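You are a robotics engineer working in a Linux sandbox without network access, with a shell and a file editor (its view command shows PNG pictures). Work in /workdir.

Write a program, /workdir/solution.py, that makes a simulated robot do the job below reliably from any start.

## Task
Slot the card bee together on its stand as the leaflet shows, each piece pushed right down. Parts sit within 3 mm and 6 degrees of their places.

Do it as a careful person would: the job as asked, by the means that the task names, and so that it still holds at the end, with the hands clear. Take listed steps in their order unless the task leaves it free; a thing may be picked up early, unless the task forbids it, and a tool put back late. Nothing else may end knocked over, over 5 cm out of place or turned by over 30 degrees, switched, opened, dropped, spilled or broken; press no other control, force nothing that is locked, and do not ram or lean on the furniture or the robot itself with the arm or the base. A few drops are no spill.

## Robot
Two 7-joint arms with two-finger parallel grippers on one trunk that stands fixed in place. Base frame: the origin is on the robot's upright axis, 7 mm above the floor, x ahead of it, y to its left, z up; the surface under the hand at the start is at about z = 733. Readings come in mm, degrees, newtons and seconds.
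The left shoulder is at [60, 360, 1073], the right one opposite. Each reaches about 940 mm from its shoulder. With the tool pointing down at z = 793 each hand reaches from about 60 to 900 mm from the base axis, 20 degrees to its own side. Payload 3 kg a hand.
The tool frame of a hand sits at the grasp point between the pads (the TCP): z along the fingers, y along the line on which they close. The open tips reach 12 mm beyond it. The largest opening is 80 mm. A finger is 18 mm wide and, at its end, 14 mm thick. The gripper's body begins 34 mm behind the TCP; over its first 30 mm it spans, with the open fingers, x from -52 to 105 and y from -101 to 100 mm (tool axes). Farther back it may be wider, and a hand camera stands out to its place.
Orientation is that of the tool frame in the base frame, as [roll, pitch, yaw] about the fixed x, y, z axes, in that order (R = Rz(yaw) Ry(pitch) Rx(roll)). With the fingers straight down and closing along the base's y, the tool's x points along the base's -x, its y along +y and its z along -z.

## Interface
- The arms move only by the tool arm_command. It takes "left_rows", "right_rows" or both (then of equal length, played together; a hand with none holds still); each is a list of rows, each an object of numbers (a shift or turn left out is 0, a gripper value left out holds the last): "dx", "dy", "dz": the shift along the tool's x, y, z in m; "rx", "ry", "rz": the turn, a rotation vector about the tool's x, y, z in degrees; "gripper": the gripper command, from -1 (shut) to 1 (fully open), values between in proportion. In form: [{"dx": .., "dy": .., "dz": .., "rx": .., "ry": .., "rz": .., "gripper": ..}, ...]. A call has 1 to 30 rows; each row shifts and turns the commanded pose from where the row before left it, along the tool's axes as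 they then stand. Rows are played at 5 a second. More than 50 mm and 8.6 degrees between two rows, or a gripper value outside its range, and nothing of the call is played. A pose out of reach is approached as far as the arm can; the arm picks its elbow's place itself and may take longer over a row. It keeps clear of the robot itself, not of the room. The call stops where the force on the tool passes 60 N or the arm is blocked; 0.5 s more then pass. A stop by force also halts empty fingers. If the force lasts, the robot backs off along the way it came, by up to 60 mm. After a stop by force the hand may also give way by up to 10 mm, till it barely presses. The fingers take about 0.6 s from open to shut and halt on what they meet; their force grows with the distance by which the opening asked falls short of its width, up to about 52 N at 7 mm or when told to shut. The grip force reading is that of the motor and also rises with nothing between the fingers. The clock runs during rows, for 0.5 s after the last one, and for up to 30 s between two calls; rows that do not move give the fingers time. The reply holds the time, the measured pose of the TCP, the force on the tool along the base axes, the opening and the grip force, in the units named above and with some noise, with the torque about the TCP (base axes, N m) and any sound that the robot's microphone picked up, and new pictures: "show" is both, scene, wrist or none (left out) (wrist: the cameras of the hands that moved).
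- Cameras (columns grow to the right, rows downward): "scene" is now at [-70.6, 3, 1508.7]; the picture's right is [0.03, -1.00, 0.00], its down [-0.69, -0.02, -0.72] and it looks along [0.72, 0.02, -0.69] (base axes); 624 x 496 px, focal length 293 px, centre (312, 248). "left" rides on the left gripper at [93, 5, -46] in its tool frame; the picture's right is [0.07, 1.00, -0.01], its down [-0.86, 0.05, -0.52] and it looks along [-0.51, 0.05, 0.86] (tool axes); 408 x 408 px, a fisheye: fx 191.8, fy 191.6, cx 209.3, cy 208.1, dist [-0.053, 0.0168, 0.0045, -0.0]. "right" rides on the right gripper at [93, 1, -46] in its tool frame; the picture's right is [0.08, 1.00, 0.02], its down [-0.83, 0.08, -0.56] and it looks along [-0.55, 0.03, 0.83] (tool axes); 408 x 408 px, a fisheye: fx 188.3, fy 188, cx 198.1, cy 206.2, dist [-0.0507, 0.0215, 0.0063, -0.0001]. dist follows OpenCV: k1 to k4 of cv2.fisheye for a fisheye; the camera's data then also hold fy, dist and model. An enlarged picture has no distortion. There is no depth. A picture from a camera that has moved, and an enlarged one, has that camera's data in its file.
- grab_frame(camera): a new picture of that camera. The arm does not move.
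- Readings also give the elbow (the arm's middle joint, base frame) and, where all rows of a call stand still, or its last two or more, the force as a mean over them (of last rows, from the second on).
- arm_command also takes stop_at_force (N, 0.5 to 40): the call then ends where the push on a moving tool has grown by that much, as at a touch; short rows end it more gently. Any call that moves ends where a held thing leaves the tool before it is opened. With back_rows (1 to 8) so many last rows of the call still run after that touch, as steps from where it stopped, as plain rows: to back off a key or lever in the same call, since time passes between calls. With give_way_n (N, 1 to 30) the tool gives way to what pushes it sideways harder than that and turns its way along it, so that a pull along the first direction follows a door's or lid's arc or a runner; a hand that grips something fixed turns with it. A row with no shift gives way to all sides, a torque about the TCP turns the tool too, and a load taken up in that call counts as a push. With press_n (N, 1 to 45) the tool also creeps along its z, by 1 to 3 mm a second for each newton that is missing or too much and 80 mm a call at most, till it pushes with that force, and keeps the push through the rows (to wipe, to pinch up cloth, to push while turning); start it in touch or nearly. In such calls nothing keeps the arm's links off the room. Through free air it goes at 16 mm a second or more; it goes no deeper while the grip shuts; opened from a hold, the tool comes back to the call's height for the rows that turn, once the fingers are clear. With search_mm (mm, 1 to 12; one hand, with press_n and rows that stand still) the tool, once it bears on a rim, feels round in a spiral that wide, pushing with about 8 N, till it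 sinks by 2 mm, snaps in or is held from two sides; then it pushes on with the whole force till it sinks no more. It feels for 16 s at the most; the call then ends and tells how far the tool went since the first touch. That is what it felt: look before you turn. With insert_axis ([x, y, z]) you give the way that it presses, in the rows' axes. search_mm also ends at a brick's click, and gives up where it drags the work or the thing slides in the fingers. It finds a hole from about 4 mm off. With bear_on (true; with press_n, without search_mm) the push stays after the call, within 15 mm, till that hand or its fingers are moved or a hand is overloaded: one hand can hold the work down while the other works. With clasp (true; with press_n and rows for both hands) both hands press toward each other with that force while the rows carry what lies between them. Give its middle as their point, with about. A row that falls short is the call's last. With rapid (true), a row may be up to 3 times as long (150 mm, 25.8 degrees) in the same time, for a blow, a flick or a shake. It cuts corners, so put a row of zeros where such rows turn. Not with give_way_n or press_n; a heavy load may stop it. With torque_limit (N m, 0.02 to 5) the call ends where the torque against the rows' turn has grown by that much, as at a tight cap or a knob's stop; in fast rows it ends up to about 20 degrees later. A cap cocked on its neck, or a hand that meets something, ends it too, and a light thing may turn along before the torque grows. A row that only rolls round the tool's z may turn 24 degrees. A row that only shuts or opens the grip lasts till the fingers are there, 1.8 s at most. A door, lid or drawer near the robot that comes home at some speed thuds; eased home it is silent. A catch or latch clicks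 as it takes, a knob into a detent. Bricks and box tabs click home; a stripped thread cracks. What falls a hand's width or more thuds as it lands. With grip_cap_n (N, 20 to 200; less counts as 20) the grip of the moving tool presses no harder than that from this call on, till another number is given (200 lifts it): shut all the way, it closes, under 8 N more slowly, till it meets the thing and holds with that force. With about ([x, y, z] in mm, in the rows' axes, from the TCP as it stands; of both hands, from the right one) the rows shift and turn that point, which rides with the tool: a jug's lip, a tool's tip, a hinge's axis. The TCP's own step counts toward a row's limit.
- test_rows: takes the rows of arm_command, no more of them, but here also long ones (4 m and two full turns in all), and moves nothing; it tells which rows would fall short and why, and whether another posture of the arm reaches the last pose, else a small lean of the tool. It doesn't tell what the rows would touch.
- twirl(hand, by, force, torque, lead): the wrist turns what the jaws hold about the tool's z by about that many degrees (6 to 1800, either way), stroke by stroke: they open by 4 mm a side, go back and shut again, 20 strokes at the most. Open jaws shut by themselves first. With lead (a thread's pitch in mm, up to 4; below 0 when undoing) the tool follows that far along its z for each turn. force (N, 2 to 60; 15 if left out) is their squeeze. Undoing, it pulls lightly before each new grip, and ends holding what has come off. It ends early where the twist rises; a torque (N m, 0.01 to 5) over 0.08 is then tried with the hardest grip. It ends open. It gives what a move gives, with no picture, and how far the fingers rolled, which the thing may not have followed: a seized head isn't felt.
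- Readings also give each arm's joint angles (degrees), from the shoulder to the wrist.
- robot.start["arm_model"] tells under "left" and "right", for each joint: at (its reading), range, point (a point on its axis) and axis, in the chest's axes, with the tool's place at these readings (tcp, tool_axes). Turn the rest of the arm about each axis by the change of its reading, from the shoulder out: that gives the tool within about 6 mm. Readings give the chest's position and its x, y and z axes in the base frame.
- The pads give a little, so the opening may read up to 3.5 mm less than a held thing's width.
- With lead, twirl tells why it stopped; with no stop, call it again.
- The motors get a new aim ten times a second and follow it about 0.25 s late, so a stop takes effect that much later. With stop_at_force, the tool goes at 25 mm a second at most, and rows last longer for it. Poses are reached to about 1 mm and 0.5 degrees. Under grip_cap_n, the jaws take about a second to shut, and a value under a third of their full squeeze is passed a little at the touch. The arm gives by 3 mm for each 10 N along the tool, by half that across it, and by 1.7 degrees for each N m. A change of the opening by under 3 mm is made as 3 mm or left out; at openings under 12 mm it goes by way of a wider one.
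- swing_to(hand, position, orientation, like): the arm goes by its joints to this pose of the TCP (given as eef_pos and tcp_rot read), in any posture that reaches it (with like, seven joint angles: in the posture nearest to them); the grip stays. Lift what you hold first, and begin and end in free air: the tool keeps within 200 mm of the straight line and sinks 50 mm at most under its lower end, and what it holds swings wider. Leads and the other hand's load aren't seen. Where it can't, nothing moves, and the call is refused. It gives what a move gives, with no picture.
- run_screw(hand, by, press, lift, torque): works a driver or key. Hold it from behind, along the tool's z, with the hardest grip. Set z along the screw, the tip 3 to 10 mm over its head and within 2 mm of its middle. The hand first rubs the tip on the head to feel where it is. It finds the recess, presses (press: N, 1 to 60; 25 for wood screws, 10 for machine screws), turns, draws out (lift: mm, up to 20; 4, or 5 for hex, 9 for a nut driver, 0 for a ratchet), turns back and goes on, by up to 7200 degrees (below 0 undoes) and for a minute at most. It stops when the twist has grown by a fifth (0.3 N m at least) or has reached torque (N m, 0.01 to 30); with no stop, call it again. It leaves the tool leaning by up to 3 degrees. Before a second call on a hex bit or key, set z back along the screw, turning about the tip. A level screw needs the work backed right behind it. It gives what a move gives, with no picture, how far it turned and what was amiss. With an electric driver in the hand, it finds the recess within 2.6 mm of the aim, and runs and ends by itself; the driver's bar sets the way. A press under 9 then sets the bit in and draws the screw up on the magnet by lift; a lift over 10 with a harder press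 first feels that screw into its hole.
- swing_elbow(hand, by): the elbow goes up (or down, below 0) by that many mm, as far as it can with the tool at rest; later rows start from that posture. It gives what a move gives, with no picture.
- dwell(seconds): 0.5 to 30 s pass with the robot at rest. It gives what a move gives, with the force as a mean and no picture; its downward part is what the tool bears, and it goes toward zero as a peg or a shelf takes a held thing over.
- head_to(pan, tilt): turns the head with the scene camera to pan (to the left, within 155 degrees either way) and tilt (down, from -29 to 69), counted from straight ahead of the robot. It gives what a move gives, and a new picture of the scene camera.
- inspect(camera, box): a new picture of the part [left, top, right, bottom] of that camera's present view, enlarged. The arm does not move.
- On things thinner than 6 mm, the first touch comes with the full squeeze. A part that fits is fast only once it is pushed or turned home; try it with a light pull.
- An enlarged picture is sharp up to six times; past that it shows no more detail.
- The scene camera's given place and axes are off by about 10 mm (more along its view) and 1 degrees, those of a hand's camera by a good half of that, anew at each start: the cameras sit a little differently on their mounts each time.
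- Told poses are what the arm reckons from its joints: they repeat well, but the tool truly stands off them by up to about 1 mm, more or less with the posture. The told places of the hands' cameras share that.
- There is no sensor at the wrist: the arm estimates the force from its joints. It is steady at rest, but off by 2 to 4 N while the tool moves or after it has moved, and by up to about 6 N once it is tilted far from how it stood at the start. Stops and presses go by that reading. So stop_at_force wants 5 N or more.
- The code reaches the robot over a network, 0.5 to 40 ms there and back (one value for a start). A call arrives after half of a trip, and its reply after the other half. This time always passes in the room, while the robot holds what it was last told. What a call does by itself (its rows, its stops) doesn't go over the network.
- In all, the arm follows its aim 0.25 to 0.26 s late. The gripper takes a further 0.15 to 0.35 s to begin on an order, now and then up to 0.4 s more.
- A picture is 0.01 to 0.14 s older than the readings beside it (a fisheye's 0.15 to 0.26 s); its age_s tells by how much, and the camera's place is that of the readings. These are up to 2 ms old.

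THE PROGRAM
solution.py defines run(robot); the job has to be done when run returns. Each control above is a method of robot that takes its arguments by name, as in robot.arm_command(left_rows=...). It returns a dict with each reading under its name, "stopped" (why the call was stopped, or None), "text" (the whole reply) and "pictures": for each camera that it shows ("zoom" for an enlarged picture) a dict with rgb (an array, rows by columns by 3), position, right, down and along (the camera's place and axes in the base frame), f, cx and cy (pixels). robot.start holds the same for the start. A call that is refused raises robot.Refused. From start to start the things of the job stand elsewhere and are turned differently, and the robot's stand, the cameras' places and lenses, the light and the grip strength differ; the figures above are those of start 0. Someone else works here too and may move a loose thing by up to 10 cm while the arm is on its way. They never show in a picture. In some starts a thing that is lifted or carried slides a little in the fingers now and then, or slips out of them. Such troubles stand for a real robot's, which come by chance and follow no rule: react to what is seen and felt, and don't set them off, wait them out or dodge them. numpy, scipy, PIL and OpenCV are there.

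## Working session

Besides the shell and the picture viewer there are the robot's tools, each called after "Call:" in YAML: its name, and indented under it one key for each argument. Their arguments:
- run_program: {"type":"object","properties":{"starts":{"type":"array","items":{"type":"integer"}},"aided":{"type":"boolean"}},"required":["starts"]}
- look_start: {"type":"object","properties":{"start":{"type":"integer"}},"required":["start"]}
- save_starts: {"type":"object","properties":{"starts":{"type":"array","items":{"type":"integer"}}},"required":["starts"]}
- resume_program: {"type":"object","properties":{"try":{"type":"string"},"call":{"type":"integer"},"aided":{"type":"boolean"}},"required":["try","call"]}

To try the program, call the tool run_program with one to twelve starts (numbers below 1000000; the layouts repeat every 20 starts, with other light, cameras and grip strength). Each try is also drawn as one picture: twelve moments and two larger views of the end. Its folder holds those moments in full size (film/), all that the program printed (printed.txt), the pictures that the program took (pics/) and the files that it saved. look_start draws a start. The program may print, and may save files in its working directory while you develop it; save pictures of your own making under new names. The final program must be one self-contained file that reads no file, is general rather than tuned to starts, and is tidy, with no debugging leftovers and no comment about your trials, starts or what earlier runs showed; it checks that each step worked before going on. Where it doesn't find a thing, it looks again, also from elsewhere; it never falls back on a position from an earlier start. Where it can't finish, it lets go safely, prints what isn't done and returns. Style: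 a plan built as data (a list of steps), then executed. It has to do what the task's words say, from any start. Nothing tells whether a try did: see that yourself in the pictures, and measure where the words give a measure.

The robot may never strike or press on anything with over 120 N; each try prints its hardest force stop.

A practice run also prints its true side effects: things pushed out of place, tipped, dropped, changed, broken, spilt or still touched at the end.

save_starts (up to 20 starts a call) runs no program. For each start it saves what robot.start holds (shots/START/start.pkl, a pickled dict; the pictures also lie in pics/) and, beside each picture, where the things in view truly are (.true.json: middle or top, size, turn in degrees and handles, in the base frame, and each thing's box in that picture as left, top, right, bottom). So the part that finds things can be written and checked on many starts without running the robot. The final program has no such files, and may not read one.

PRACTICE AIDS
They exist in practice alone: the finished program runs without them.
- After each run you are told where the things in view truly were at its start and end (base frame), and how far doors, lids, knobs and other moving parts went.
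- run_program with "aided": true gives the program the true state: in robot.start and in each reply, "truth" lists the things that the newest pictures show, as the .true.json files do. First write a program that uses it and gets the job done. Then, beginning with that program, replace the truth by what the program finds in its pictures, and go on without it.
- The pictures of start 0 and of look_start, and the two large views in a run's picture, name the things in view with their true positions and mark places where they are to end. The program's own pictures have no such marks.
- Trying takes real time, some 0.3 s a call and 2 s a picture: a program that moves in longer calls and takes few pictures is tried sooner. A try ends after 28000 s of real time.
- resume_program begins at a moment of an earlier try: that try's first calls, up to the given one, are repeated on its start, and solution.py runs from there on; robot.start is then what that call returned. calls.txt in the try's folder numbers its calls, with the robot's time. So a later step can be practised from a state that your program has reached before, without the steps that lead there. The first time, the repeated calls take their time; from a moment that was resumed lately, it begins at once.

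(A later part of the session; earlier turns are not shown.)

Call:
run_program:
  starts: [1100,1101,1102,1103,1104,1105,1106,1107,1108,1109]

```text
start 1100: the program ran to its end; ended at 642 s after 461 calls; force stops 0; side effects: none; picture: runs/087_start1100/film.png
truly, at the start (base frame, mm): bee stand middle [772.0, -199.0, 748.0], turned -87.0 degrees; card bee body middle [773.0, 155.0, 782.0], turned -80.0 degrees; small black card disc middle [597.0, 191.0, 764.0], turned 106.0 degrees; yellow card disc middle [620.0, 110.0, 770.0], turned 106.0 degrees; large black card disc middle [608.0, 150.0, 774.0], turned 106.0 degrees; yellow card disc middle [643.0, 28.0, 770.0], turned 106.0 degrees; small black card disc middle [638.0, 57.0, 764.0], turned 113.0 degrees; card wing middle [690.0, 198.0, 779.0], turned -74.0 degrees; card wing middle [711.0, 121.0, 779.0], turned -74.0 degrees; card feeler piece middle [717.0, 16.0, 770.0], turned -79.0 degrees; bee parts rack middle [679.0, 112.0, 744.0], turned -74.0 degrees
truly, at the end (base frame, mm): bee stand middle [478.0, -193.0, 748.0], turned -65.0 degrees; card bee body middle [478.0, -192.0, 788.0], turned -65.0 degrees; small black card disc middle [464.0, -163.0, 805.0], turned -65.0 degrees; yellow card disc middle [473.0, -183.0, 806.0], turned 115.0 degrees; large black card disc middle [483.0, -204.0, 806.0], turned 117.0 degrees; yellow card disc middle [492.0, -224.0, 806.0], turned -65.0 degrees; small black card disc middle [502.0, -245.0, 805.0], turned -65.0 degrees; card wing middle [497.0, -196.0, 851.0], turned -63.0 degrees; card wing middle [469.0, -211.0, 851.0], turned -65.0 degrees; card feeler piece middle [448.0, -129.0, 833.0], turned 115.0 degrees
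body into the stand: the stand is not where it should be

start 1101: the program ran to its end; ended at 572 s after 427 calls; force stops 0; side effects: none; picture: runs/087_start1101/film.png
truly, at the start (base frame, mm): bee stand middle [718.0, -176.0, 765.0], turned -139.0 degrees; card bee body middle [787.0, 164.0, 800.0], turned -77.0 degrees; small black card disc middle [617.0, 218.0, 782.0], turned 103.0 degrees; yellow card disc middle [639.0, 143.0, 788.0], turned 108.0 degrees; large black card disc middle [627.0, 176.0, 792.0], turned 103.0 degrees; yellow card disc middle [657.0, 47.0, 788.0], turned 103.0 degrees; small black card disc middle [647.0, 90.0, 782.0], turned 103.0 degrees; card wing middle [714.0, 221.0, 797.0], turned -77.0 degrees; card wing middle [733.0, 140.0, 797.0], turned -77.0 degrees; card feeler piece middle [735.0, 22.0, 787.0], turned -75.0 degrees; bee parts rack middle [699.0, 132.0, 761.0], turned -77.0 degrees
truly, at the end (base frame, mm): bee stand middle [502.0, -180.0, 765.0], turned -66.0 degrees; card bee body middle [502.0, -179.0, 806.0], turned -66.0 degrees; small black card disc middle [488.0, -147.0, 824.0], turned -66.0 degrees; yellow card disc middle [498.0, -169.0, 825.0], turned -66.0 degrees; large black card disc middle [507.0, -190.0, 825.0], turned 113.0 degrees; yellow card disc middle [516.0, -212.0, 825.0], turned 114.0 degrees; small black card disc middle [526.0, -233.0, 824.0], turned 114.0 degrees; card wing middle [522.0, -184.0, 871.0], turned -66.0 degrees; card wing middle [492.0, -197.0, 871.0], turned -66.0 degrees; card feeler piece middle [472.0, -112.0, 853.0], turned 115.0 degrees

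start 1102: the program ran to its end; ended at 820 s after 571 calls; force stops 0; side effects: none; picture: runs/087_start1102/film.png
truly, at the start (base frame, mm): bee stand middle [724.0, -182.0, 755.0], turned -76.0 degrees; card bee body middle [858.0, 87.0, 789.0], turned -105.0 degrees; small black card disc middle [734.0, 222.0, 771.0], turned 72.0 degrees; yellow card disc middle [707.0, 139.0, 777.0], turned 72.0 degrees; large black card disc middle [721.0, 180.0, 781.0], turned 72.0 degrees; yellow card disc middle [688.0, 65.0, 777.0], turned 66.0 degrees; small black card disc middle [692.0, 110.0, 771.0], turned 62.0 degrees; card wing middle [817.0, 174.0, 786.0], turned -108.0 degrees; card wing middle [791.0, 97.0, 786.0], turned -108.0 degrees; card feeler piece middle [744.0, 3.0, 777.0], turned 69.0 degrees; bee parts rack middle [759.0, 107.0, 751.0], turned -108.0 degrees; bee leaflet middle [994.0, -174.0, 872.0], turned -94.0 degrees
truly, at the end (base frame, mm): bee stand middle [594.0, -95.0, 755.0], turned -66.0 degrees; card bee body middle [594.0, -94.0, 795.0], turned -66.0 degrees; small black card disc middle [580.0, -63.0, 813.0], turned 113.0 degrees; yellow card disc middle [589.0, -84.0, 814.0], turned 114.0 degrees; large black card disc middle [599.0, -105.0, 814.0], turned 114.0 degrees; yellow card disc middle [608.0, -126.0, 814.0], turned 113.0 degrees; small black card disc middle [618.0, -147.0, 813.0], turned 114.0 degrees; card wing middle [613.0, -98.0, 860.0], turned -66.0 degrees; card wing middle [584.0, -112.0, 860.0], turned -66.0 degrees; card feeler piece middle [564.0, -28.0, 841.0], turned 114.0 degrees
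front yellow disc: the left arm was stopped on its way

start 1103: the program ran to its end; ended at 2730 s after 1340 calls; force stops 0; side effects: none; picture: runs/087_start1103/film.png
truly, at the start (base frame, mm): bee stand middle [666.0, -46.0, 747.0], turned -93.0 degrees; card bee body middle [720.0, 214.0, 782.0], turned -92.0 degrees; small black card disc middle [572.0, 315.0, 763.0], turned 99.0 degrees; yellow card disc middle [582.0, 218.0, 770.0], turned 92.0 degrees; large black card disc middle [579.0, 250.0, 773.0], turned 84.0 degrees; yellow card disc middle [585.0, 141.0, 770.0], turned 87.0 degrees; small black card disc middle [587.0, 165.0, 763.0], turned 97.0 degrees; card wing middle [673.0, 289.0, 779.0], turned -88.0 degrees; card wing middle [676.0, 207.0, 779.0], turned -88.0 degrees; card feeler piece middle [655.0, 93.0, 769.0], turned 92.0 degrees; bee parts rack middle [642.0, 206.0, 743.0], turned -88.0 degrees
truly, at the end (base frame, mm): bee stand middle [607.0, -101.0, 747.0], turned -40.0 degrees; card bee body middle [605.0, -102.0, 787.0], turned -40.0 degrees; small black card disc middle [572.0, 316.0, 763.0], turned 98.0 degrees; yellow card disc middle [596.0, -96.0, 806.0], turned 135.0 degrees; large black card disc middle [614.0, -110.0, 806.0], turned 140.0 degrees; yellow card disc middle [630.0, 7.0, 733.0], turned 128.0 degrees; small black card disc middle [586.0, 166.0, 763.0], turned 97.0 degrees; card wing middle [673.0, 290.0, 779.0], turned -88.0 degrees; card wing middle [675.0, 208.0, 779.0], turned -88.0 degrees; card feeler piece middle [655.0, 93.0, 769.0], turned 92.0 degrees
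rear yellow disc: the left arm was stopped on its way
rear yellow disc: the right arm was stopped on its way
rear yellow disc: the right arm was stopped on its way
rear yellow disc: the right arm was stopped on its way
rear yellow disc: the right arm was stopped on its way
rear yellow disc: there is no room for the fingers at the yellow disc
rear yellow disc: there is no room for the fingers at the yellow disc
rear yellow disc: there is no room for the fingers at the yellow disc
rear yellow disc: there is no room for the fingers at the yellow disc
rear yellow disc: there is no room for the fingers at the yellow disc
rear yellow disc: there is no room for the fingers at the yellow disc
rear yellow disc: there is no room for the fingers at the yellow disc
rear yellow disc: there is no room for the fingers at the yellow disc
rear yellow disc: there is no room for the fingers at the yellow disc
rear yellow disc: there is no room for the fingers at the yellow disc
Not done: rear yellow disc; front small disc; rear small disc; feelers onto the head; check what the wings will cover; far wing; near wing; slide the rack back; check the whole bee

start 1104: the program ran to its end; ended at 734 s after 483 calls; force stops 0; side effects: none; picture: runs/087_start1104/film.png
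truly, at the start (base frame, mm): bee stand middle [653.0, -367.0, 753.0], turned -61.0 degrees; card bee body middle [825.0, -108.0, 789.0], turned -105.0 degrees; small black card disc middle [663.0, 2.0, 770.0], turned 84.0 degrees; yellow card disc middle [654.0, -88.0, 777.0], turned 84.0 degrees; large black card disc middle [656.0, -34.0, 781.0], turned 83.0 degrees; yellow card disc middle [645.0, -179.0, 777.0], turned 84.0 degrees; small black card disc middle [649.0, -134.0, 770.0], turned -95.0 degrees; card wing middle [758.0, -27.0, 786.0], turned -96.0 degrees; card wing middle [750.0, -113.0, 786.0], turned -96.0 degrees; card feeler piece middle [709.0, -244.0, 776.0], turned 65.0 degrees; bee parts rack middle [715.0, -110.0, 749.0], turned -96.0 degrees
truly, at the end (base frame, mm): bee stand middle [490.0, -179.0, 753.0], turned -66.0 degrees; card bee body middle [490.0, -178.0, 795.0], turned -66.0 degrees; small black card disc middle [475.0, -146.0, 815.0], turned 114.0 degrees; yellow card disc middle [485.0, -168.0, 815.0], turned 114.0 degrees; large black card disc middle [495.0, -190.0, 815.0], turned 112.0 degrees; yellow card disc middle [505.0, -212.0, 815.0], turned 114.0 degrees; small black card disc middle [515.0, -235.0, 815.0], turned -66.0 degrees; card wing middle [509.0, -184.0, 863.0], turned -68.0 degrees; card wing middle [479.0, -196.0, 863.0], turned -68.0 degrees; card feeler piece middle [458.0, -109.0, 844.0], turned 114.0 degrees

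start 1105: the program ran to its end; ended at 568 s after 435 calls; force stops 0; side effects: none; picture: runs/087_start1105/film.png
truly, at the start (base frame, mm): bee stand middle [646.0, -96.0, 747.0], turned -96.0 degrees; card bee body middle [696.0, 231.0, 780.0], turned -76.0 degrees; small black card disc middle [542.0, 269.0, 762.0], turned 89.0 degrees; yellow card disc middle [554.0, 200.0, 769.0], turned 104.0 degrees; large black card disc middle [544.0, 241.0, 772.0], turned 104.0 degrees; yellow card disc middle [582.0, 108.0, 769.0], turned 99.0 degrees; small black card disc middle [570.0, 148.0, 762.0], turned 98.0 degrees; card wing middle [626.0, 285.0, 777.0], turned -76.0 degrees; card wing middle [644.0, 208.0, 777.0], turned -76.0 degrees; card feeler piece middle [654.0, 107.0, 768.0], turned 108.0 degrees; bee parts rack middle [613.0, 200.0, 743.0], turned -76.0 degrees; bee leaflet middle [907.0, 16.0, 864.0], turned -87.0 degrees; crimper frame middle [835.0, -132.0, 1412.0], turned -86.0 degrees; top plate middle [809.0, -328.0, 1376.0], turned -86.0 degrees
truly, at the end (base frame, mm): bee stand middle [502.0, -181.0, 747.0], turned -65.0 degrees; card bee body middle [502.0, -180.0, 786.0], turned -65.0 degrees; small black card disc middle [488.0, -151.0, 803.0], turned 115.0 degrees; yellow card disc middle [497.0, -171.0, 804.0], turned 115.0 degrees; large black card disc middle [507.0, -191.0, 804.0], turned 115.0 degrees; yellow card disc middle [516.0, -211.0, 804.0], turned 115.0 degrees; small black card disc middle [526.0, -231.0, 803.0], turned -65.0 degrees; card wing middle [521.0, -184.0, 848.0], turned -65.0 degrees; card wing middle [493.0, -198.0, 848.0], turned -64.0 degrees; card feeler piece middle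 [472.0, -117.0, 830.0], turned -64.0 degrees

start 1106: the program ran to its end; ended at 758 s after 535 calls; force stops 0; side effects: none; picture: runs/087_start1106/film.png
truly, at the start (base frame, mm): bee stand middle [757.0, -151.0, 753.0], turned -99.0 degrees; card bee body middle [847.0, 178.0, 789.0], turned -79.0 degrees; small black card disc middle [661.0, 232.0, 770.0], turned 105.0 degrees; yellow card disc middle [684.0, 144.0, 776.0], turned 105.0 degrees; large black card disc middle [664.0, 198.0, 780.0], turned 109.0 degrees; yellow card disc middle [707.0, 57.0, 776.0], turned 105.0 degrees; small black card disc middle [695.0, 100.0, 770.0], turned 105.0 degrees; card wing middle [760.0, 237.0, 786.0], turned -75.0 degrees; card wing middle [782.0, 154.0, 786.0], turned -75.0 degrees; card feeler piece middle [787.0, 33.0, 776.0], turned -75.0 degrees; bee parts rack middle [748.0, 145.0, 749.0], turned -75.0 degrees
truly, at the end (base frame, mm): bee stand middle [613.0, -60.0, 753.0], turned -65.0 degrees; card bee body middle [613.0, -59.0, 795.0], turned -66.0 degrees; small black card disc middle [598.0, -27.0, 814.0], turned 115.0 degrees; yellow card disc middle [608.0, -49.0, 814.0], turned 114.0 degrees; large black card disc middle [618.0, -71.0, 815.0], turned 114.0 degrees; yellow card disc middle [628.0, -93.0, 814.0], turned 114.0 degrees; small black card disc middle [638.0, -115.0, 814.0], turned 115.0 degrees; card wing middle [634.0, -64.0, 862.0], turned -66.0 degrees; card wing middle [602.0, -77.0, 862.0], turned -66.0 degrees; card feeler piece middle [581.0, 10.0, 843.0], turned -66.0 degrees

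start 1107: the program ran to its end; ended at 3080 s after 1912 calls; force stops 0; side effects: none; picture: runs/087_start1107/film.png
truly, at the start (base frame, mm): bee stand middle [651.0, -301.0, 751.0], turned -99.0 degrees; card bee body middle [758.0, 7.0, 789.0], turned -94.0 degrees; small black card disc middle [598.0, 120.0, 769.0], turned 86.0 degrees; yellow card disc middle [591.0, 23.0, 776.0], turned 86.0 degrees; large black card disc middle [594.0, 72.0, 780.0], turned 86.0 degrees; yellow card disc middle [584.0, -73.0, 776.0], turned 86.0 degrees; small black card disc middle [585.0, -34.0, 769.0], turned 83.0 degrees; card wing middle [700.0, 91.0, 786.0], turned -94.0 degrees; card wing middle [693.0, 0.0, 786.0], turned -94.0 degrees; card feeler piece middle [659.0, -114.0, 775.0], turned 90.0 degrees; bee parts rack middle [656.0, 3.0, 746.0], turned -94.0 degrees
truly, at the end (base frame, mm): bee stand middle [470.0, -188.0, 751.0], turned -65.0 degrees; card bee body middle [470.0, -187.0, 796.0], turned -65.0 degrees; small black card disc middle [597.0, 277.0, 769.0], turned 84.0 degrees; yellow card disc middle [588.0, 181.0, 776.0], turned 84.0 degrees; large black card disc middle [358.0, 547.0, 735.0], turned 108.0 degrees; yellow card disc middle [578.0, 85.0, 776.0], turned 85.0 degrees; small black card disc middle [581.0, 123.0, 769.0], turned 82.0 degrees; card wing middle [699.0, 245.0, 786.0], turned -96.0 degrees; card wing middle [690.0, 154.0, 786.0], turned -96.0 degrees; card feeler piece middle [652.0, 41.0, 775.0], turned 89.0 degrees
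large disc onto the middle: the left arm was stopped on its way
large disc onto the middle: the left arm was stopped on its way
large disc onto the middle: there is no room for the fingers at the large black disc
large disc onto the middle: there is no room for the fingers at the large black disc
large disc onto the middle: there is no room for the fingers at the large black disc
large disc onto the middle: there is no room for the fingers at the large black disc
large disc onto the middle: there is no room for the fingers at the large black disc
large disc onto the middle: there is no room for the fingers at the large black disc
large disc onto the middle: there is no room for the fingers at the large black disc
large disc onto the middle: there is no room for the fingers at the large black disc
large disc onto the middle: there is no room for the fingers at the large black disc
large disc onto the middle: there is no room for the fingers at the large black disc
large disc onto the middle: there is no room for the fingers at the large black disc
large disc onto the middle: there is no room for the fingers at the large black disc
large disc onto the middle: there is no room for the fingers at the large black disc
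Not done: large disc onto the middle; front yellow disc; rear yellow disc; front small disc; rear small disc; feelers onto the head; check what the wings will cover; far wing; near wing; slide the rack back; check the whole bee

start 1108: the program ran to its end; ended at 985 s after 596 calls; force stops 0; side effects: none; picture: runs/087_start1108/film.png
truly, at the start (base frame, mm): bee stand middle [627.0, -340.0, 749.0], turned -56.0 degrees; card bee body middle [716.0, -77.0, 783.0], turned -103.0 degrees; small black card disc middle [594.0, 42.0, 765.0], turned 77.0 degrees; yellow card disc middle [572.0, -29.0, 771.0], turned 74.0 degrees; large black card disc middle [592.0, 6.0, 775.0], turned 77.0 degrees; yellow card disc middle [557.0, -110.0, 771.0], turned 86.0 degrees; small black card disc middle [565.0, -81.0, 765.0], turned 77.0 degrees; card wing middle [677.0, 3.0, 780.0], turned -103.0 degrees; card wing middle [659.0, -74.0, 780.0], turned -103.0 degrees; card feeler piece middle [611.0, -176.0, 771.0], turned 77.0 degrees; bee leaflet middle [875.0, -352.0, 867.0], turned -95.0 degrees; bee parts rack middle [627.0, -67.0, 746.0], turned -103.0 degrees
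truly, at the end (base frame, mm): bee stand middle [451.0, -220.0, 749.0], turned -65.0 degrees; card bee body middle [450.0, -219.0, 788.0], turned -65.0 degrees; small black card disc middle [437.0, -190.0, 806.0], turned 115.0 degrees; yellow card disc middle [446.0, -210.0, 806.0], turned 115.0 degrees; large black card disc middle [456.0, -230.0, 807.0], turned 115.0 degrees; yellow card disc middle [465.0, -251.0, 806.0], turned 115.0 degrees; small black card disc middle [474.0, -271.0, 806.0], turned 115.0 degrees; card wing middle [470.0, -223.0, 851.0], turned -64.0 degrees; card wing middle [441.0, -237.0, 851.0], turned -65.0 degrees; card feeler piece middle [421.0, -156.0, 833.0], turned 115.0 degrees
bring the rack within reach: the rack does not slide
set out the stand: the stand's block is not between the fingers

start 1109: the program ran to its end; ended at 562 s after 437 calls; force stops 0; side effects: none; picture: runs/087_start1109/film.png
truly, at the start (base frame, mm): bee stand middle [597.0, -219.0, 763.0], turned -88.0 degrees; card bee body middle [749.0, 76.0, 798.0], turned -99.0 degrees; small black card disc middle [608.0, 200.0, 779.0], turned -101.0 degrees; yellow card disc middle [598.0, 102.0, 786.0], turned 81.0 degrees; large black card disc middle [598.0, 133.0, 789.0], turned 71.0 degrees; yellow card disc middle [585.0, 16.0, 786.0], turned 81.0 degrees; small black card disc middle [598.0, 46.0, 779.0], turned 94.0 degrees; card wing middle [702.0, 156.0, 795.0], turned -99.0 degrees; card wing middle [689.0, 74.0, 795.0], turned -99.0 degrees; card feeler piece middle [648.0, -36.0, 785.0], turned -99.0 degrees; bee parts rack middle [656.0, 79.0, 759.0], turned -99.0 degrees; bee leaflet middle [897.0, -155.0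, 880.0], turned -102.0 degrees; crimper frame middle [836.0, -283.0, 1431.0], turned -96.0 degrees
truly, at the end (base frame, mm): bee stand middle [441.0, -230.0, 763.0], turned -66.0 degrees; card bee body middle [440.0, -229.0, 804.0], turned -66.0 degrees; small black card disc middle [426.0, -198.0, 822.0], turned 114.0 degrees; yellow card disc middle [436.0, -219.0, 822.0], turned 114.0 degrees; large black card disc middle [445.0, -240.0, 823.0], turned 114.0 degrees; yellow card disc middle [455.0, -262.0, 822.0], turned 114.0 degrees; small black card disc middle [465.0, -283.0, 822.0], turned 115.0 degrees; card wing middle [460.0, -234.0, 869.0], turned -68.0 degrees; card wing middle [430.0, -247.0, 869.0], turned -66.0 degrees; card feeler piece middle [410.0, -162.0, 850.0], turned -66.0 degrees
```

View /workdir/runs/087_start1103/film.png

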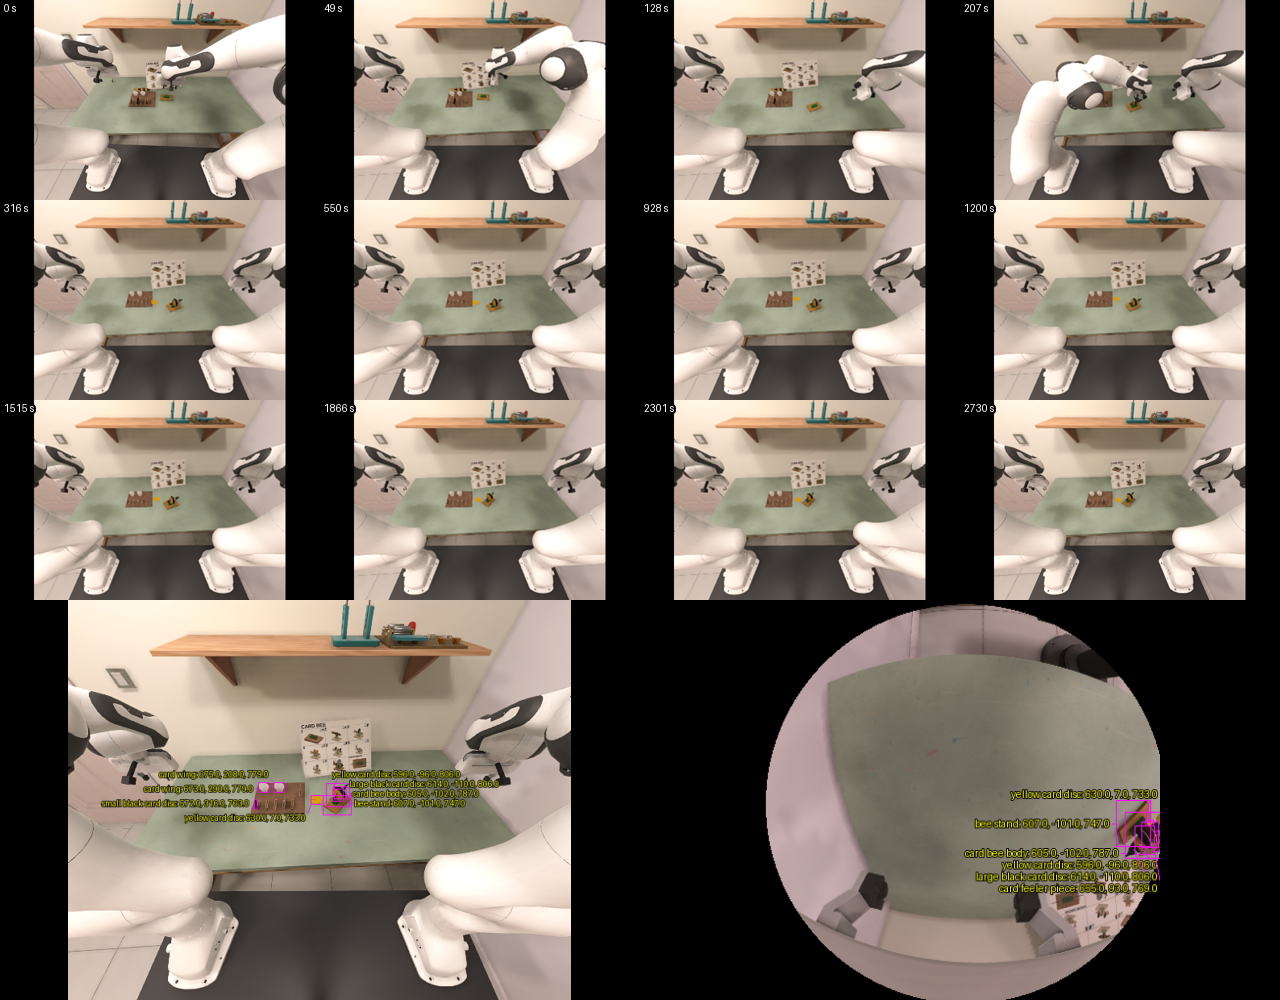

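View /workdir/runs/087_start1107/film.png

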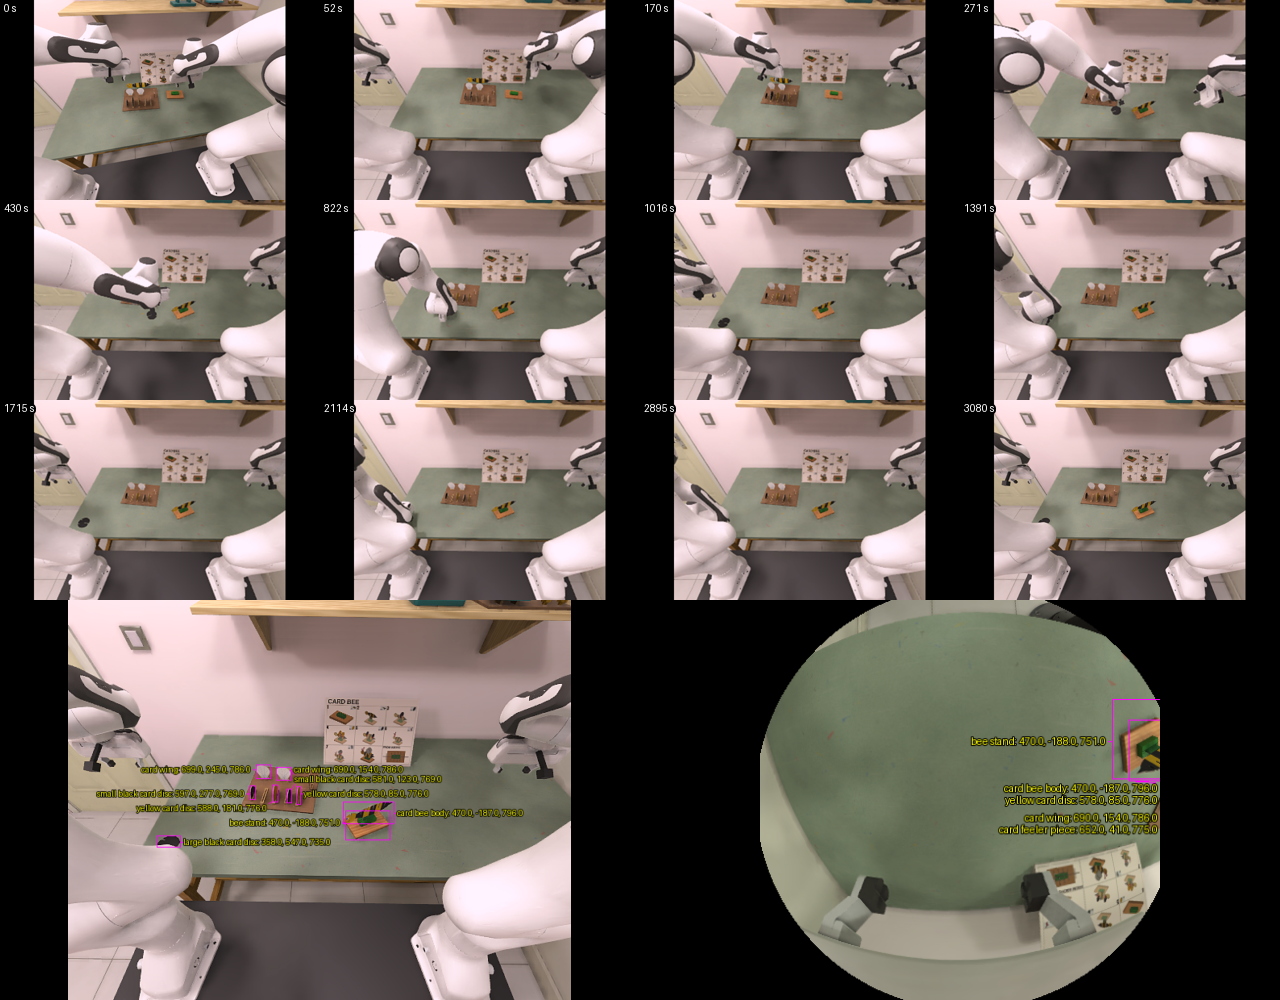

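```bash
cd /workdir && wc -l src/* && cat src/f_job.py
```

```text
   335 src/a_geometry.py
   387 src/b_vision.py
   167 src/c_robot.py
   518 src/d_scene.py
   610 src/e_handling.py
   453 src/f_job.py
  2470 total


# ---------------------------------------------------------------------------- building the bee

# A place in the bee: the kind of piece, the kind it is slotted onto, and where and how turned it sits there.
Joint = namedtuple("Joint", "shape host x z heading")
MIDDLE = Joint(LARGE_DISC, BODY, 0, 0, 90)
NEAT, PASSABLE = 0.6, 0.9
BEE_HEADING = -65.0
WEDGED_ROOM = 100.0  # at a wedged piece the hand leans this far back, to let the other one hold the rack
BEE_OUTLINE = np.array([(-103, 0, 0), (99, 0, 0), *itertools.product((-72, 72), (-22, 22), [0]),
                        *itertools.product(range(-72, 73, 24), (-45, 45), [0])])


class Builder(Handler):
    """The steps of the job."""

    def __init__(self, robot):
        super().__init__(robot)
        self.site, self.stand_set = None, False
        self.vantage = Frame()
        self.mounted, self.done = {}, set()

    def do(self, step):
        step.action(self, *filter(None, [step.joint]))
        self.done.add(step)

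    def has_done(self, step):
        return step in self.done and (step.joint is None or step.joint in self.mounted)

    # -- setting out the work

    @property
    def rack_drawn(self):
        return self.rack.local[:3, 3] - self.rack_home

    def best_layout(self):
        """How far to slide the rack, and a site for the stand, so that all is in reach and has room."""
        outline = BEE_OUTLINE * self.size.value
        sites = self.table.pose @ table_poses(range(320, 760, 10), range(-400, 200, 10), [BEE_HEADING])
        outlines = swept(sites, outline)
        usable = ((self.arm.distance_to(outlines[:, 2:]).max(axis=1) < REACH)
                  & (self.off_rack(outlines + self.rack_drawn).min(axis=1) > 15))
        sites = self.stand.pose[None] if self.stand_set else sites[usable]
        outlines = swept(sites, outline)
        leaning = [WEDGED_ROOM * (piece in self.things and self.is_wedged(piece)) for piece in self.pieces]
        holders = self.rack.outside([(x, y + 10 + more, 0) for (_, x, y, *_), more in zip(STOCK, leaning)])
        options = []
        for slide in itertools.product(range(0, -200, -20), range(0, 440, 20), [0]):
            if self.arm.distance_to(holders + slide).max() < REACH:
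                gaps, *on_return = (self.off_rack(outlines - stage).min(axis=1)
                                    for stage in np.linspace(slide, -self.rack_drawn, 6))
                costs = (np.maximum(0, 260 - self.inland(sites[:, :3, 3])) + np.maximum(0, 130 - gaps)
                         + 999 * (gaps < 85) + 999 * (sites[:, 1, 3] > self.rack.place[1] + slide[1] - 250)
                         + (80 + 0.15 * norm(slide)) * any(slide) + 4 * np.clip(20 - np.min(on_return, axis=0), 0, 40)
                         + 3 * max(0, self.arm.distance_to(holders + slide).max() - REACH + 15))
                options.append((costs.min(), slide, np.argmin(costs)))
        cost, slide, index = min(options, default=(999, 0, 0))
        if cost >= 999:
            raise Trouble("there is no room to build")
        return np.array(slide), sites[index]

    def presses_on_rack(self):
        """Tool poses and openings for sliding the rack: upright on its left edge, or leaning on its front one."""
        left, front = (heading_of(-self.rack.pose[:, axis]) for axis in (0, 1))
        for opening in (60, 44, 34, 26):
            yield pressing(self.rack.outside((-137, opening / 2 - 106, 8)), left, 0), opening
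        for x, lean in itertools.product((52, 7, -38), (-10, -15, -20)):
            yield pressing(self.rack.outside((x, -114, 8)), front, lean), 76

    def slide_rack(self, slide, upright, pace):
        """Slides the rack by pressing on it. An upright hand does it more smoothly, but needs more room."""
        stock = self.riders(self.rack)[1:]

        def merit(option):
            way, opening = option
            room = min(*self.hand_clearance(way[:1], opening, stock),
                       *self.hand_clearance(way, opening, self.others(self.rack)))
            return all(map(self.arm.reaches, way)), room > 0.5, (hand_tilt(way[0]) < 5) == upright, round(room)

        options = [([press, shift(*slide) @ press], opening) for press, opening in self.presses_on_rack()]
        DEBUG('slide', slide, max(map(merit, options)))
        self.stroke(*max(options, key=merit), 5.5, pace)
        self.rack.local = shift(*slide) @ self.rack.local
        self.park(self.arm)
        self.refind(self.rack)

    def make_room(self):
        """Slides the rack if its pieces are out of reach or leave no good site for the stand."""
        self.park(self.helper)
        for upright in (True, True, False):
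            slide, self.site = self.best_layout()
            if not slide.any():
                return
            self.slide_rack(slide, upright, pace=1.2)
        raise Trouble("the rack does not slide")

    def return_rack(self):
        """Slides the rack back to where it stood, as far as it keeps clear of the bee."""
        def cost(slide):
            gaps = self.off_rack(self.stand.outside(BEE_OUTLINE) - np.linspace(0, slide, 20)[:, None]).min(axis=1)
            return norm(self.rack_drawn + slide) + np.interp(gaps[1:].min(), (4, 12, 25), (999, 20, 0)) * slide.any()

        for upright in (True, True, False, False):
            slide = min(np.array(list(itertools.product(range(-80, 240, 8), range(-480, 80, 8), [0]))), key=cost)
            if norm(slide) < 15 or norm(self.rack_drawn) < 35:
                break
            self.park(self.helper)
            self.slide_rack(slide, upright, pace=5)
        if norm(self.rack_drawn) > 50:
            print("Not done: the rack is not all the way back")

    def set_stand(self):
        """Carries the stand by its block to the site."""
        arm, site = self.helper, self.site
        if self.stand.pose[:3, 0] @ site[:3, 0] < 0:
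            self.stand.local = self.stand.local @ turn("z", 180)
        holds = [pointing_down((0, 0, 32 * self.size.value - 1), side) for side in (0, 180)]
        hold = min(holds, key=lambda hold: max(abs(arm.wrist_turn(pose @ hold)) for pose in (self.stand.pose, site)))
        self.park(self.arm)
        arm.grip(55)
        self.travel(arm, shift(z=70) @ self.stand.pose @ hold)
        view = self.look(arm, self.stand.middle, 75)
        self.fit([self.stand], [view], {self.stand: 2 * ON_TABLE, view.stance: ARM_ERROR}, 6)
        if self.belief(self.stand, [view]) < SEEN:
            raise Trouble("the stand is not where it was")
        if not arm.move(self.stand.pose @ hold, pace=5, stop_at_force=10):
            raise Trouble("the fingers met something above the stand")
        arm.grip(0, grip_cap_n=25)
        if not 20 < arm.opening < 34:
            raise Trouble("the stand's block is not between the fingers")
        halfway = poses_along(self.stand.pose, site, norm(site[:3, 3] - self.stand.place) / 2 + 1, 360)[0]
        lack = max(0, 100 - self.off_rack(np.linspace(self.stand.place, site[:3, 3], 9)[2:]).min())
        detour = shift(*2 * lack * self.rack.pose[:3, 0]) @ halfway
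        carried = (arm.move(shift(z=4) @ arm.tool.pose, pace=2)
                   and arm.move(*(shift(z=4) @ pose @ hold for pose in (detour, site)), pace=20, twist=5))
        arm.move(shift(z=(site @ hold)[2, 3] - arm.tool.place[2]) @ arm.tool.pose, pace=2, stop_at_force=10)
        stood = arm.tool.pose @ np.linalg.inv(hold)
        self.stand.local = shift(*stood[:2, 3]) @ turn("z", heading_of(stood[:, 0]))
        self.let_go_of_stand()
        if not carried:
            raise Trouble("the stand did not get to its site")
        self.stand_set = True
        self.post_helper()

    def let_go_of_stand(self):
        """Opens the fingers and wipes them down the block, till it is seen not to cling to a pad."""
        arm, pose = self.helper, self.helper.tool.pose
        for depth in (3.5, 8, 8):
            arm.grip(36)
            arm.move(shift(z=-depth) @ pose, pace=0.8, stop_at_force=6)
            arm.grip(80)
            view = self.look(arm, self.stand.middle, 75)
            belief = self.try_poses(self.stand, [view], [self.stand.pose], 2 * ON_TABLE)
            DEBUG('let go', belief, self.stand.inside(arm.tool.place), views=[view])
            if belief > SEEN:
                return

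    def post_helper(self):
        """Puts the right hand where its camera sees the faces of all the bee's pieces."""
        aim = self.stand.place + 75 * UP
        post = max((self.lookout(self.helper, aim, heading_of(self.stand.pose[:, 0]) + angle, 420, 0.55, -25)
                    for angle in (-45, -37, -30, 30, -60)), key=self.helper.reaches)
        if np.abs(step_between(self.helper.tool.pose, post)).max() > 40:
            self.helper.grip(80)
            self.travel(self.helper, post)
            self.vantage = Frame()
            view = self.watch(self.stand.place + 45 * UP)
            self.fit(self.riders(self.stand), [view], {self.vantage: 3 * ARM_ERROR, self.stand: ON_TABLE}, 10, 600)
            DEBUG('post', self.vantage.place, self.belief(self.stand, [view]), views=[view])
            if self.belief(self.stand, [view]) < SEEN:
                raise Trouble("the stand is not where it was")

    def watch(self, target):
        view = self.look(self.helper, target, 95)
        view.stance = self.vantage
        return view

    # -- slotting a piece in

    def host_of(self, joint):
        return next(part for part in (self.stand, *self.mounted.values()) if part.shape is joint.host)

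    def seats_of(self, joint):
        """Where the joint's piece belongs; all but the body are the same either way round."""
        seat = self.host_of(joint).pose @ shift(*np.multiply((joint.x, 0, joint.z), self.size.value))
        return [seat @ turn("z", joint.heading + flip) for flip in ((0,) if joint.shape is BODY else (0, 180))]

    def seat_of(self, joint, piece):
        return max(self.seats_of(joint), key=lambda seat: seat[:3, 0] @ piece.pose[:3, 0])

    def misfit(self, joint, piece):
        return step_between(self.seat_of(joint, piece), piece.pose)

    def lead_of(self, joint):
        """How far above its seat the piece begins to enter."""
        skin = joint.host.skin
        mouth = skin[norm(skin[:, :2] - (joint.x, 0)) < 7, 2].max()
        return (mouth - joint.z - joint.shape.low[2]) * self.size.value

    def is_in_slot(self, joint, piece):
        miss = self.misfit(joint, piece)
        return (piece in self.things and norm(miss[:2]) < 10 and norm(miss[3:]) < 25
                and abs(miss[2]) < self.lead_of(joint) - 5)

    def error_of(self, joint):
        """What share of the tolerance the mounted piece uses up; a wing also answers for its disc."""
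        miss = self.misfit(joint, self.mounted[joint])
        return max(norm(miss[:2]) / 3, miss[2] / 2.2, norm(miss[3:]) / 6, joint.shape is WING and self.error_of(MIDDLE))

    def sight_joint(self, joint, piece):
        """Measures the held piece against its slot, with the cameras of both hands."""
        host = self.host_of(joint)
        mouth = self.seat_of(joint, piece)[:3, 3] + (self.lead_of(joint) + piece.shape.low[2] * self.size.value) * UP
        views = [self.watch(mouth), self.look(self.arm, mouth, 75)]
        bee = [part for part in self.things if host.rides_on(part)]
        held_as = piece.local
        b = [self.stand.pose, piece.local, host.local, self.vantage.place]  # DEBUG
        self.fit(self.riders(self.stand), views, {self.stand: 2 * ON_TABLE, self.vantage: ARM_ERROR}, 7, 400)
        if self.try_poses(piece, views[:1], [piece.pose], 4 * IN_PLANE) < SURE:
            self.find(piece, views[:1], scatter(piece.pose, 20 * IN_PLANE, 5000), 3 * IN_PLANE)
        self.fit(bee + [piece], views, {**{part: PLAY for part in bee}, self.stand: (1, 1, 0.3, 0, 0, 0.5),
                                        piece: (1, 0.2, 1, 0.4, 1, 0.4), self.vantage: ARM_ERROR}, 2.5, 100)
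        DEBUG('sight', step_between(b[0], self.stand.pose), step_between(b[1], piece.local), step_between(b[2], host.local), self.vantage.place - b[3], [round(self.belief(p, [v]), 2) for p in (host, piece) for v in views], views=views)
        for part in (host, piece):
            if self.belief(part, views) < 0.6:
                piece.local = held_as
                raise Trouble(f"the {part.shape.name} is not where it should be")

    def above_seat(self, joint, piece, height):
        return self.seat_of(joint, piece) @ shift(z=height) @ np.linalg.inv(piece.local)

    def bring(self, joint, piece):
        """Carries the held piece to above its slot, clear of what is built so far."""
        def merit(tool):
            return (self.arm.reaches(tool), self.merit_of(piece, tool, CARD) > -np.inf,
                    min(norm(wrist_of(tool) - wrist_of(self.helper.tool.pose)), 240), -tool[0, 0])

        top = max(thing.skin[:, 2].max() for thing in self.riders(self.stand))
        seats = self.seats_of(joint)
        tool = max((seat @ np.linalg.inv(piece.local) for seat in seats), key=merit)
        self.carry(piece, shift(z=top + 22 - seats[0][2, 3] - piece.shape.low[2] * self.size.value) @ tool)
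        self.sight_joint(joint, piece)
        self.arm.go(self.above_seat(joint, piece, self.misfit(joint, piece)[2]), pace=8, twist=4)

    def slot_in(self, joint, piece):
        """Lowers the held piece into its slot; where it catches, it is drawn out and measured anew."""
        arm, lead = self.arm, self.lead_of(joint)
        for _ in range(5):
            arm.move(self.above_seat(joint, piece, lead + 4), pace=5, stop_at_force=8)
            self.check_grip(piece)
            self.sight_joint(joint, piece)
            arm.settle(self.above_seat(joint, piece, lead + 2))
            if arm.move(self.above_seat(joint, piece, lead - 10), pace=2, stop_at_force=7) and self.sink(joint, piece):
                return
        raise Trouble(f"the {piece.shape.name} does not go into its slot")

    def sink(self, joint, piece):
        """Slides the held piece down its slot till it is nearly home; False if it catches on the way."""
        self.arm.move(self.above_seat(joint, piece, 2.5), pace=4, twist=2, stop_at_force=9)
        self.check_grip(piece)
        DEBUG('sink', self.misfit(joint, piece))
        return self.misfit(joint, piece)[2] < 6

    def check_grip(self, piece):
        if not self.holding():
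            raise Trouble(f"the {piece.shape.name} slipped out of the fingers")

    def push_home(self, joint, piece):
        """Pushes the held piece right down in its slot and lets go of it."""
        arm = self.arm
        if joint.shape is WING:  # the disc has play, and the wing draws it square
            self.mounted[MIDDLE].put(self.seat_of(MIDDLE, self.mounted[MIDDLE]), self.host_of(MIDDLE))
        arm.settle(self.above_seat(joint, piece, 1.5), (0.4, 0.3, 1.0))
        arm.move(self.above_seat(joint, piece, -1.2), pace=1.5, stop_at_force=8)
        DEBUG('home', self.misfit(joint, piece), arm.force, arm.opening)
        self.check_grip(piece)
        piece.put(piece.pose, self.host_of(joint))
        self.mounted[joint] = piece
        arm.grip(RELEASE_OPENING)
        arm.go(arm.tool.pose @ shift(z=-26), pace=4)

    def sight_bee(self, views, pieces):
        bee = self.riders(self.stand)
        stances = {view.stance: ARM_ERROR for view in views[:-1]}
        self.fit(bee, views, {self.stand: 1.5 * ON_TABLE, **stances}, 5, 200)
        for piece in pieces:
            self.fit(self.riders(piece), views, {piece: (1, 1, 2, 2, 2, 4)}, 6, 400)
        self.fit(bee, views, {**{part: PLAY for part in bee}, self.stand: (1, 1, 0.3, 0, 0, 0.5), **stances}, 2, 1)

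    def true_up(self, joint):
        """Looks whether the piece sits right down and square, and sets it right if not."""
        piece = self.mounted[joint]
        for tries_left in (3, 2, 1, 0):
            pose = min((piece.pose @ hold for hold in self.holds_on(piece, [0])),
                       key=lambda pose: (not self.arm.reaches(pose), pose[0, 0]))
            own = self.look_aslant(piece, pose)
            views = [self.watch(piece.middle), own]
            self.sight_bee(views, [piece.parent] * (joint.shape is WING) + [piece])
            DEBUG('seated', self.misfit(joint, piece), joint.shape is WING and self.misfit(MIDDLE, piece.parent), [round(self.belief(p, views), 2) for p in self.riders(self.stand)], views=views)
            if self.belief(piece, views) < 0.55:
                self.lose(piece)
                raise Trouble(f"the {piece.shape.name} is not in its place")
            hold = self.best_hold(piece, [self.seat_of(joint, piece)]) if tries_left else None
            if self.error_of(joint) < (PASSABLE if hold is None else NEAT):
                return
            if hold is None:
                raise Trouble(f"the {piece.shape.name} does not sit true")
            self.take(piece, hold)
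            del self.mounted[joint]
            if not self.sink(joint, piece):
                self.slot_in(joint, piece)
            self.push_home(joint, piece)

    def piece_for(self, joint):
        """The piece to use: the one in hand, one that has fallen on or by the bee, else the handiest."""
        spare = [piece for piece in self.pieces if piece.shape is joint.shape and piece not in self.mounted.values()]
        return max(spare, key=lambda piece: (
            piece is self.held, piece in self.things, self.is_in_slot(joint, piece), self.off_bee(piece.middle) < 0,
            self.best_hold(piece, self.seats_of(joint)) is not None))

    def mount(self, joint):
        piece = self.mounted.get(joint) or self.piece_for(joint)
        self.post_helper()
        if piece is not self.held and self.is_in_slot(joint, piece):
            piece.put(piece.pose, self.host_of(joint))
            self.mounted[joint] = piece
        else:
            if piece is not self.held:
                if piece.parent is self.rack and self.arm.distance_to(piece.middle) > REACH + 12:
                    self.make_room()
                self.fetch(piece, self.seats_of(joint))
                self.post_helper()
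            if not self.mounted and norm(self.stand.place - self.site[:3, 3]) > 30:
                self.set_stand()
            self.bring(joint, piece)
            self.slot_in(joint, piece)
            self.push_home(joint, piece)
        self.true_up(joint)

    def inspect_bee(self):
        """Looks the whole bee over from three sides and sets right what has shifted."""
        self.post_helper()
        for limit in (NEAT, PASSABLE, PASSABLE):
            aim = self.host_of(MIDDLE).middle + 15 * UP
            views = [self.look_from(self.arm, aim, heading, 260, 125) for heading in (95, 165)]
            views.insert(0, self.watch(aim))
            self.sight_bee(views, [piece for piece in self.mounted.values() if piece.shape is not BODY])
            for joint, piece in self.mounted.items():  # DEBUG
                DEBUG('  bee', piece.shape.name, self.misfit(joint, piece), round(self.belief(piece, views), 2))
            DEBUG('inspected', views=views)
            if min(self.belief(piece, views) for piece in self.mounted.values()) < 0.55:
                raise Trouble("a piece of the bee is not in its place")
            crooked = [joint for joint, piece in self.mounted.items()
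                       if self.error_of(joint) > limit and not (joint is MIDDLE and self.riders(piece)[1:])]
            if not crooked:
                return
            for joint in crooked:
                self.true_up(joint)
        raise Trouble("the bee does not sit true")

    # -- after a mishap

    def lose(self, piece):
        for rider in self.riders(piece):
            super().lose(rider)
        self.mounted = {joint: piece for joint, piece in self.mounted.items() if piece in self.things}

    def back_off(self):
        """Frees both hands from the work; a piece that is still held stays in the fingers."""
        self.arm.play([{}])
        if self.held and self.is_wedged(self.held):
            self.arm.grip(PICK_OPENING)
        if self.helper.opening > 1:
            self.helper.grip(80)
        for piece in self.pieces:
            if piece.parent is self.helper.tool or (piece is self.held and not self.holding()):
                self.lose(piece)
        for arm in (self.helper, self.arm):
            if arm.tool.place[2] < self.table.place[2] + 200:
                way = -arm.tool.pose[:3, 2] + (UP if self.held else 0)
                arm.move(shift(*45 * unit(way)) @ arm.tool.pose, pace=6)
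            if hand_tilt(arm.tool.pose) > 70:
                arm.move(*self.raising(arm.tool.pose, 120), pace=20, twist=6)
            if arm is self.helper and norm(arm.tool.place - self.arm.tool.place) < 200:
                arm.move(arm.tool.pose @ shift(z=-150), pace=20)

    def recover(self):
        self.back_off()
        self.take_stock()

    def clear_hands(self):
        self.back_off()
        if self.held:
            self.lay_down(self.held)
        self.park_both()


Step = namedtuple("Step", "title action joint", defaults=[None])
PLAN = [
    Step("find the things", Builder.survey),
    Step("bring the rack within reach", Builder.make_room),
    Step("set out the stand", Builder.set_stand),
    Step("body into the stand", Builder.mount, Joint(BODY, STAND, 12, 75, 0)),
    Step("large disc onto the middle", Builder.mount, MIDDLE),
    Step("front yellow disc", Builder.mount, Joint(YELLOW_DISC, BODY, -24, 0, 90)),
    Step("rear yellow disc", Builder.mount, Joint(YELLOW_DISC, BODY, 24, 0, 90)),
    Step("front small disc", Builder.mount, Joint(SMALL_DISC, BODY, -48, 0, 90)),
    Step("rear small disc", Builder.mount, Joint(SMALL_DISC, BODY, 48, 0, 90)),
    Step("feelers onto the head", Builder.mount, Joint(FEELERS, BODY, -88, 12, 90)),
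    Step("check what the wings will cover", Builder.inspect_bee),
    Step("far wing", Builder.mount, Joint(WING, LARGE_DISC, 17, 22, 90)),
    Step("near wing", Builder.mount, Joint(WING, LARGE_DISC, -17, 22, 90)),
    Step("slide the rack back", Builder.return_rack),
    Step("check the whole bee", Builder.inspect_bee),
    Step("hands clear", Builder.clear_hands),
]
TRIES = 15


def execute(plan, builder):
    """Works through the plan and returns the steps that are left undone.

    After a mishap everything is found again, and a piece that has come out of its place is mounted anew."""
    failures, troubled = Counter(), False
    while True:
        undone = [step for step in plan if not builder.has_done(step)]
        if not undone or failures[undone[0]] >= TRIES:
            return undone
        step = undone[0]
        try:
            STEP(builder, step.title, builder.done, troubled)
            if troubled and builder.done:
                builder.recover()
            else:
                builder.do(step)
            troubled = False
        except Exception as trouble:  # a refused call, or a fit with no result, is a mishap like any other
            print(f"{step.title}: {trouble}")
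            DEBUG('TROUBLE', trouble if isinstance(trouble, Trouble) else traceback.format_exc())
            failures[step] += 1
            troubled = True


def run(robot):
    builder = Builder(robot)
    undone = execute(PLAN, builder)
    if undone:
        print("Not done:", "; ".join(step.title for step in undone[:-1] or undone))
        try:
            builder.clear_hands()
        except (Trouble, robot.Refused) as trouble:
            print("The hands could not be cleared:", trouble)
```

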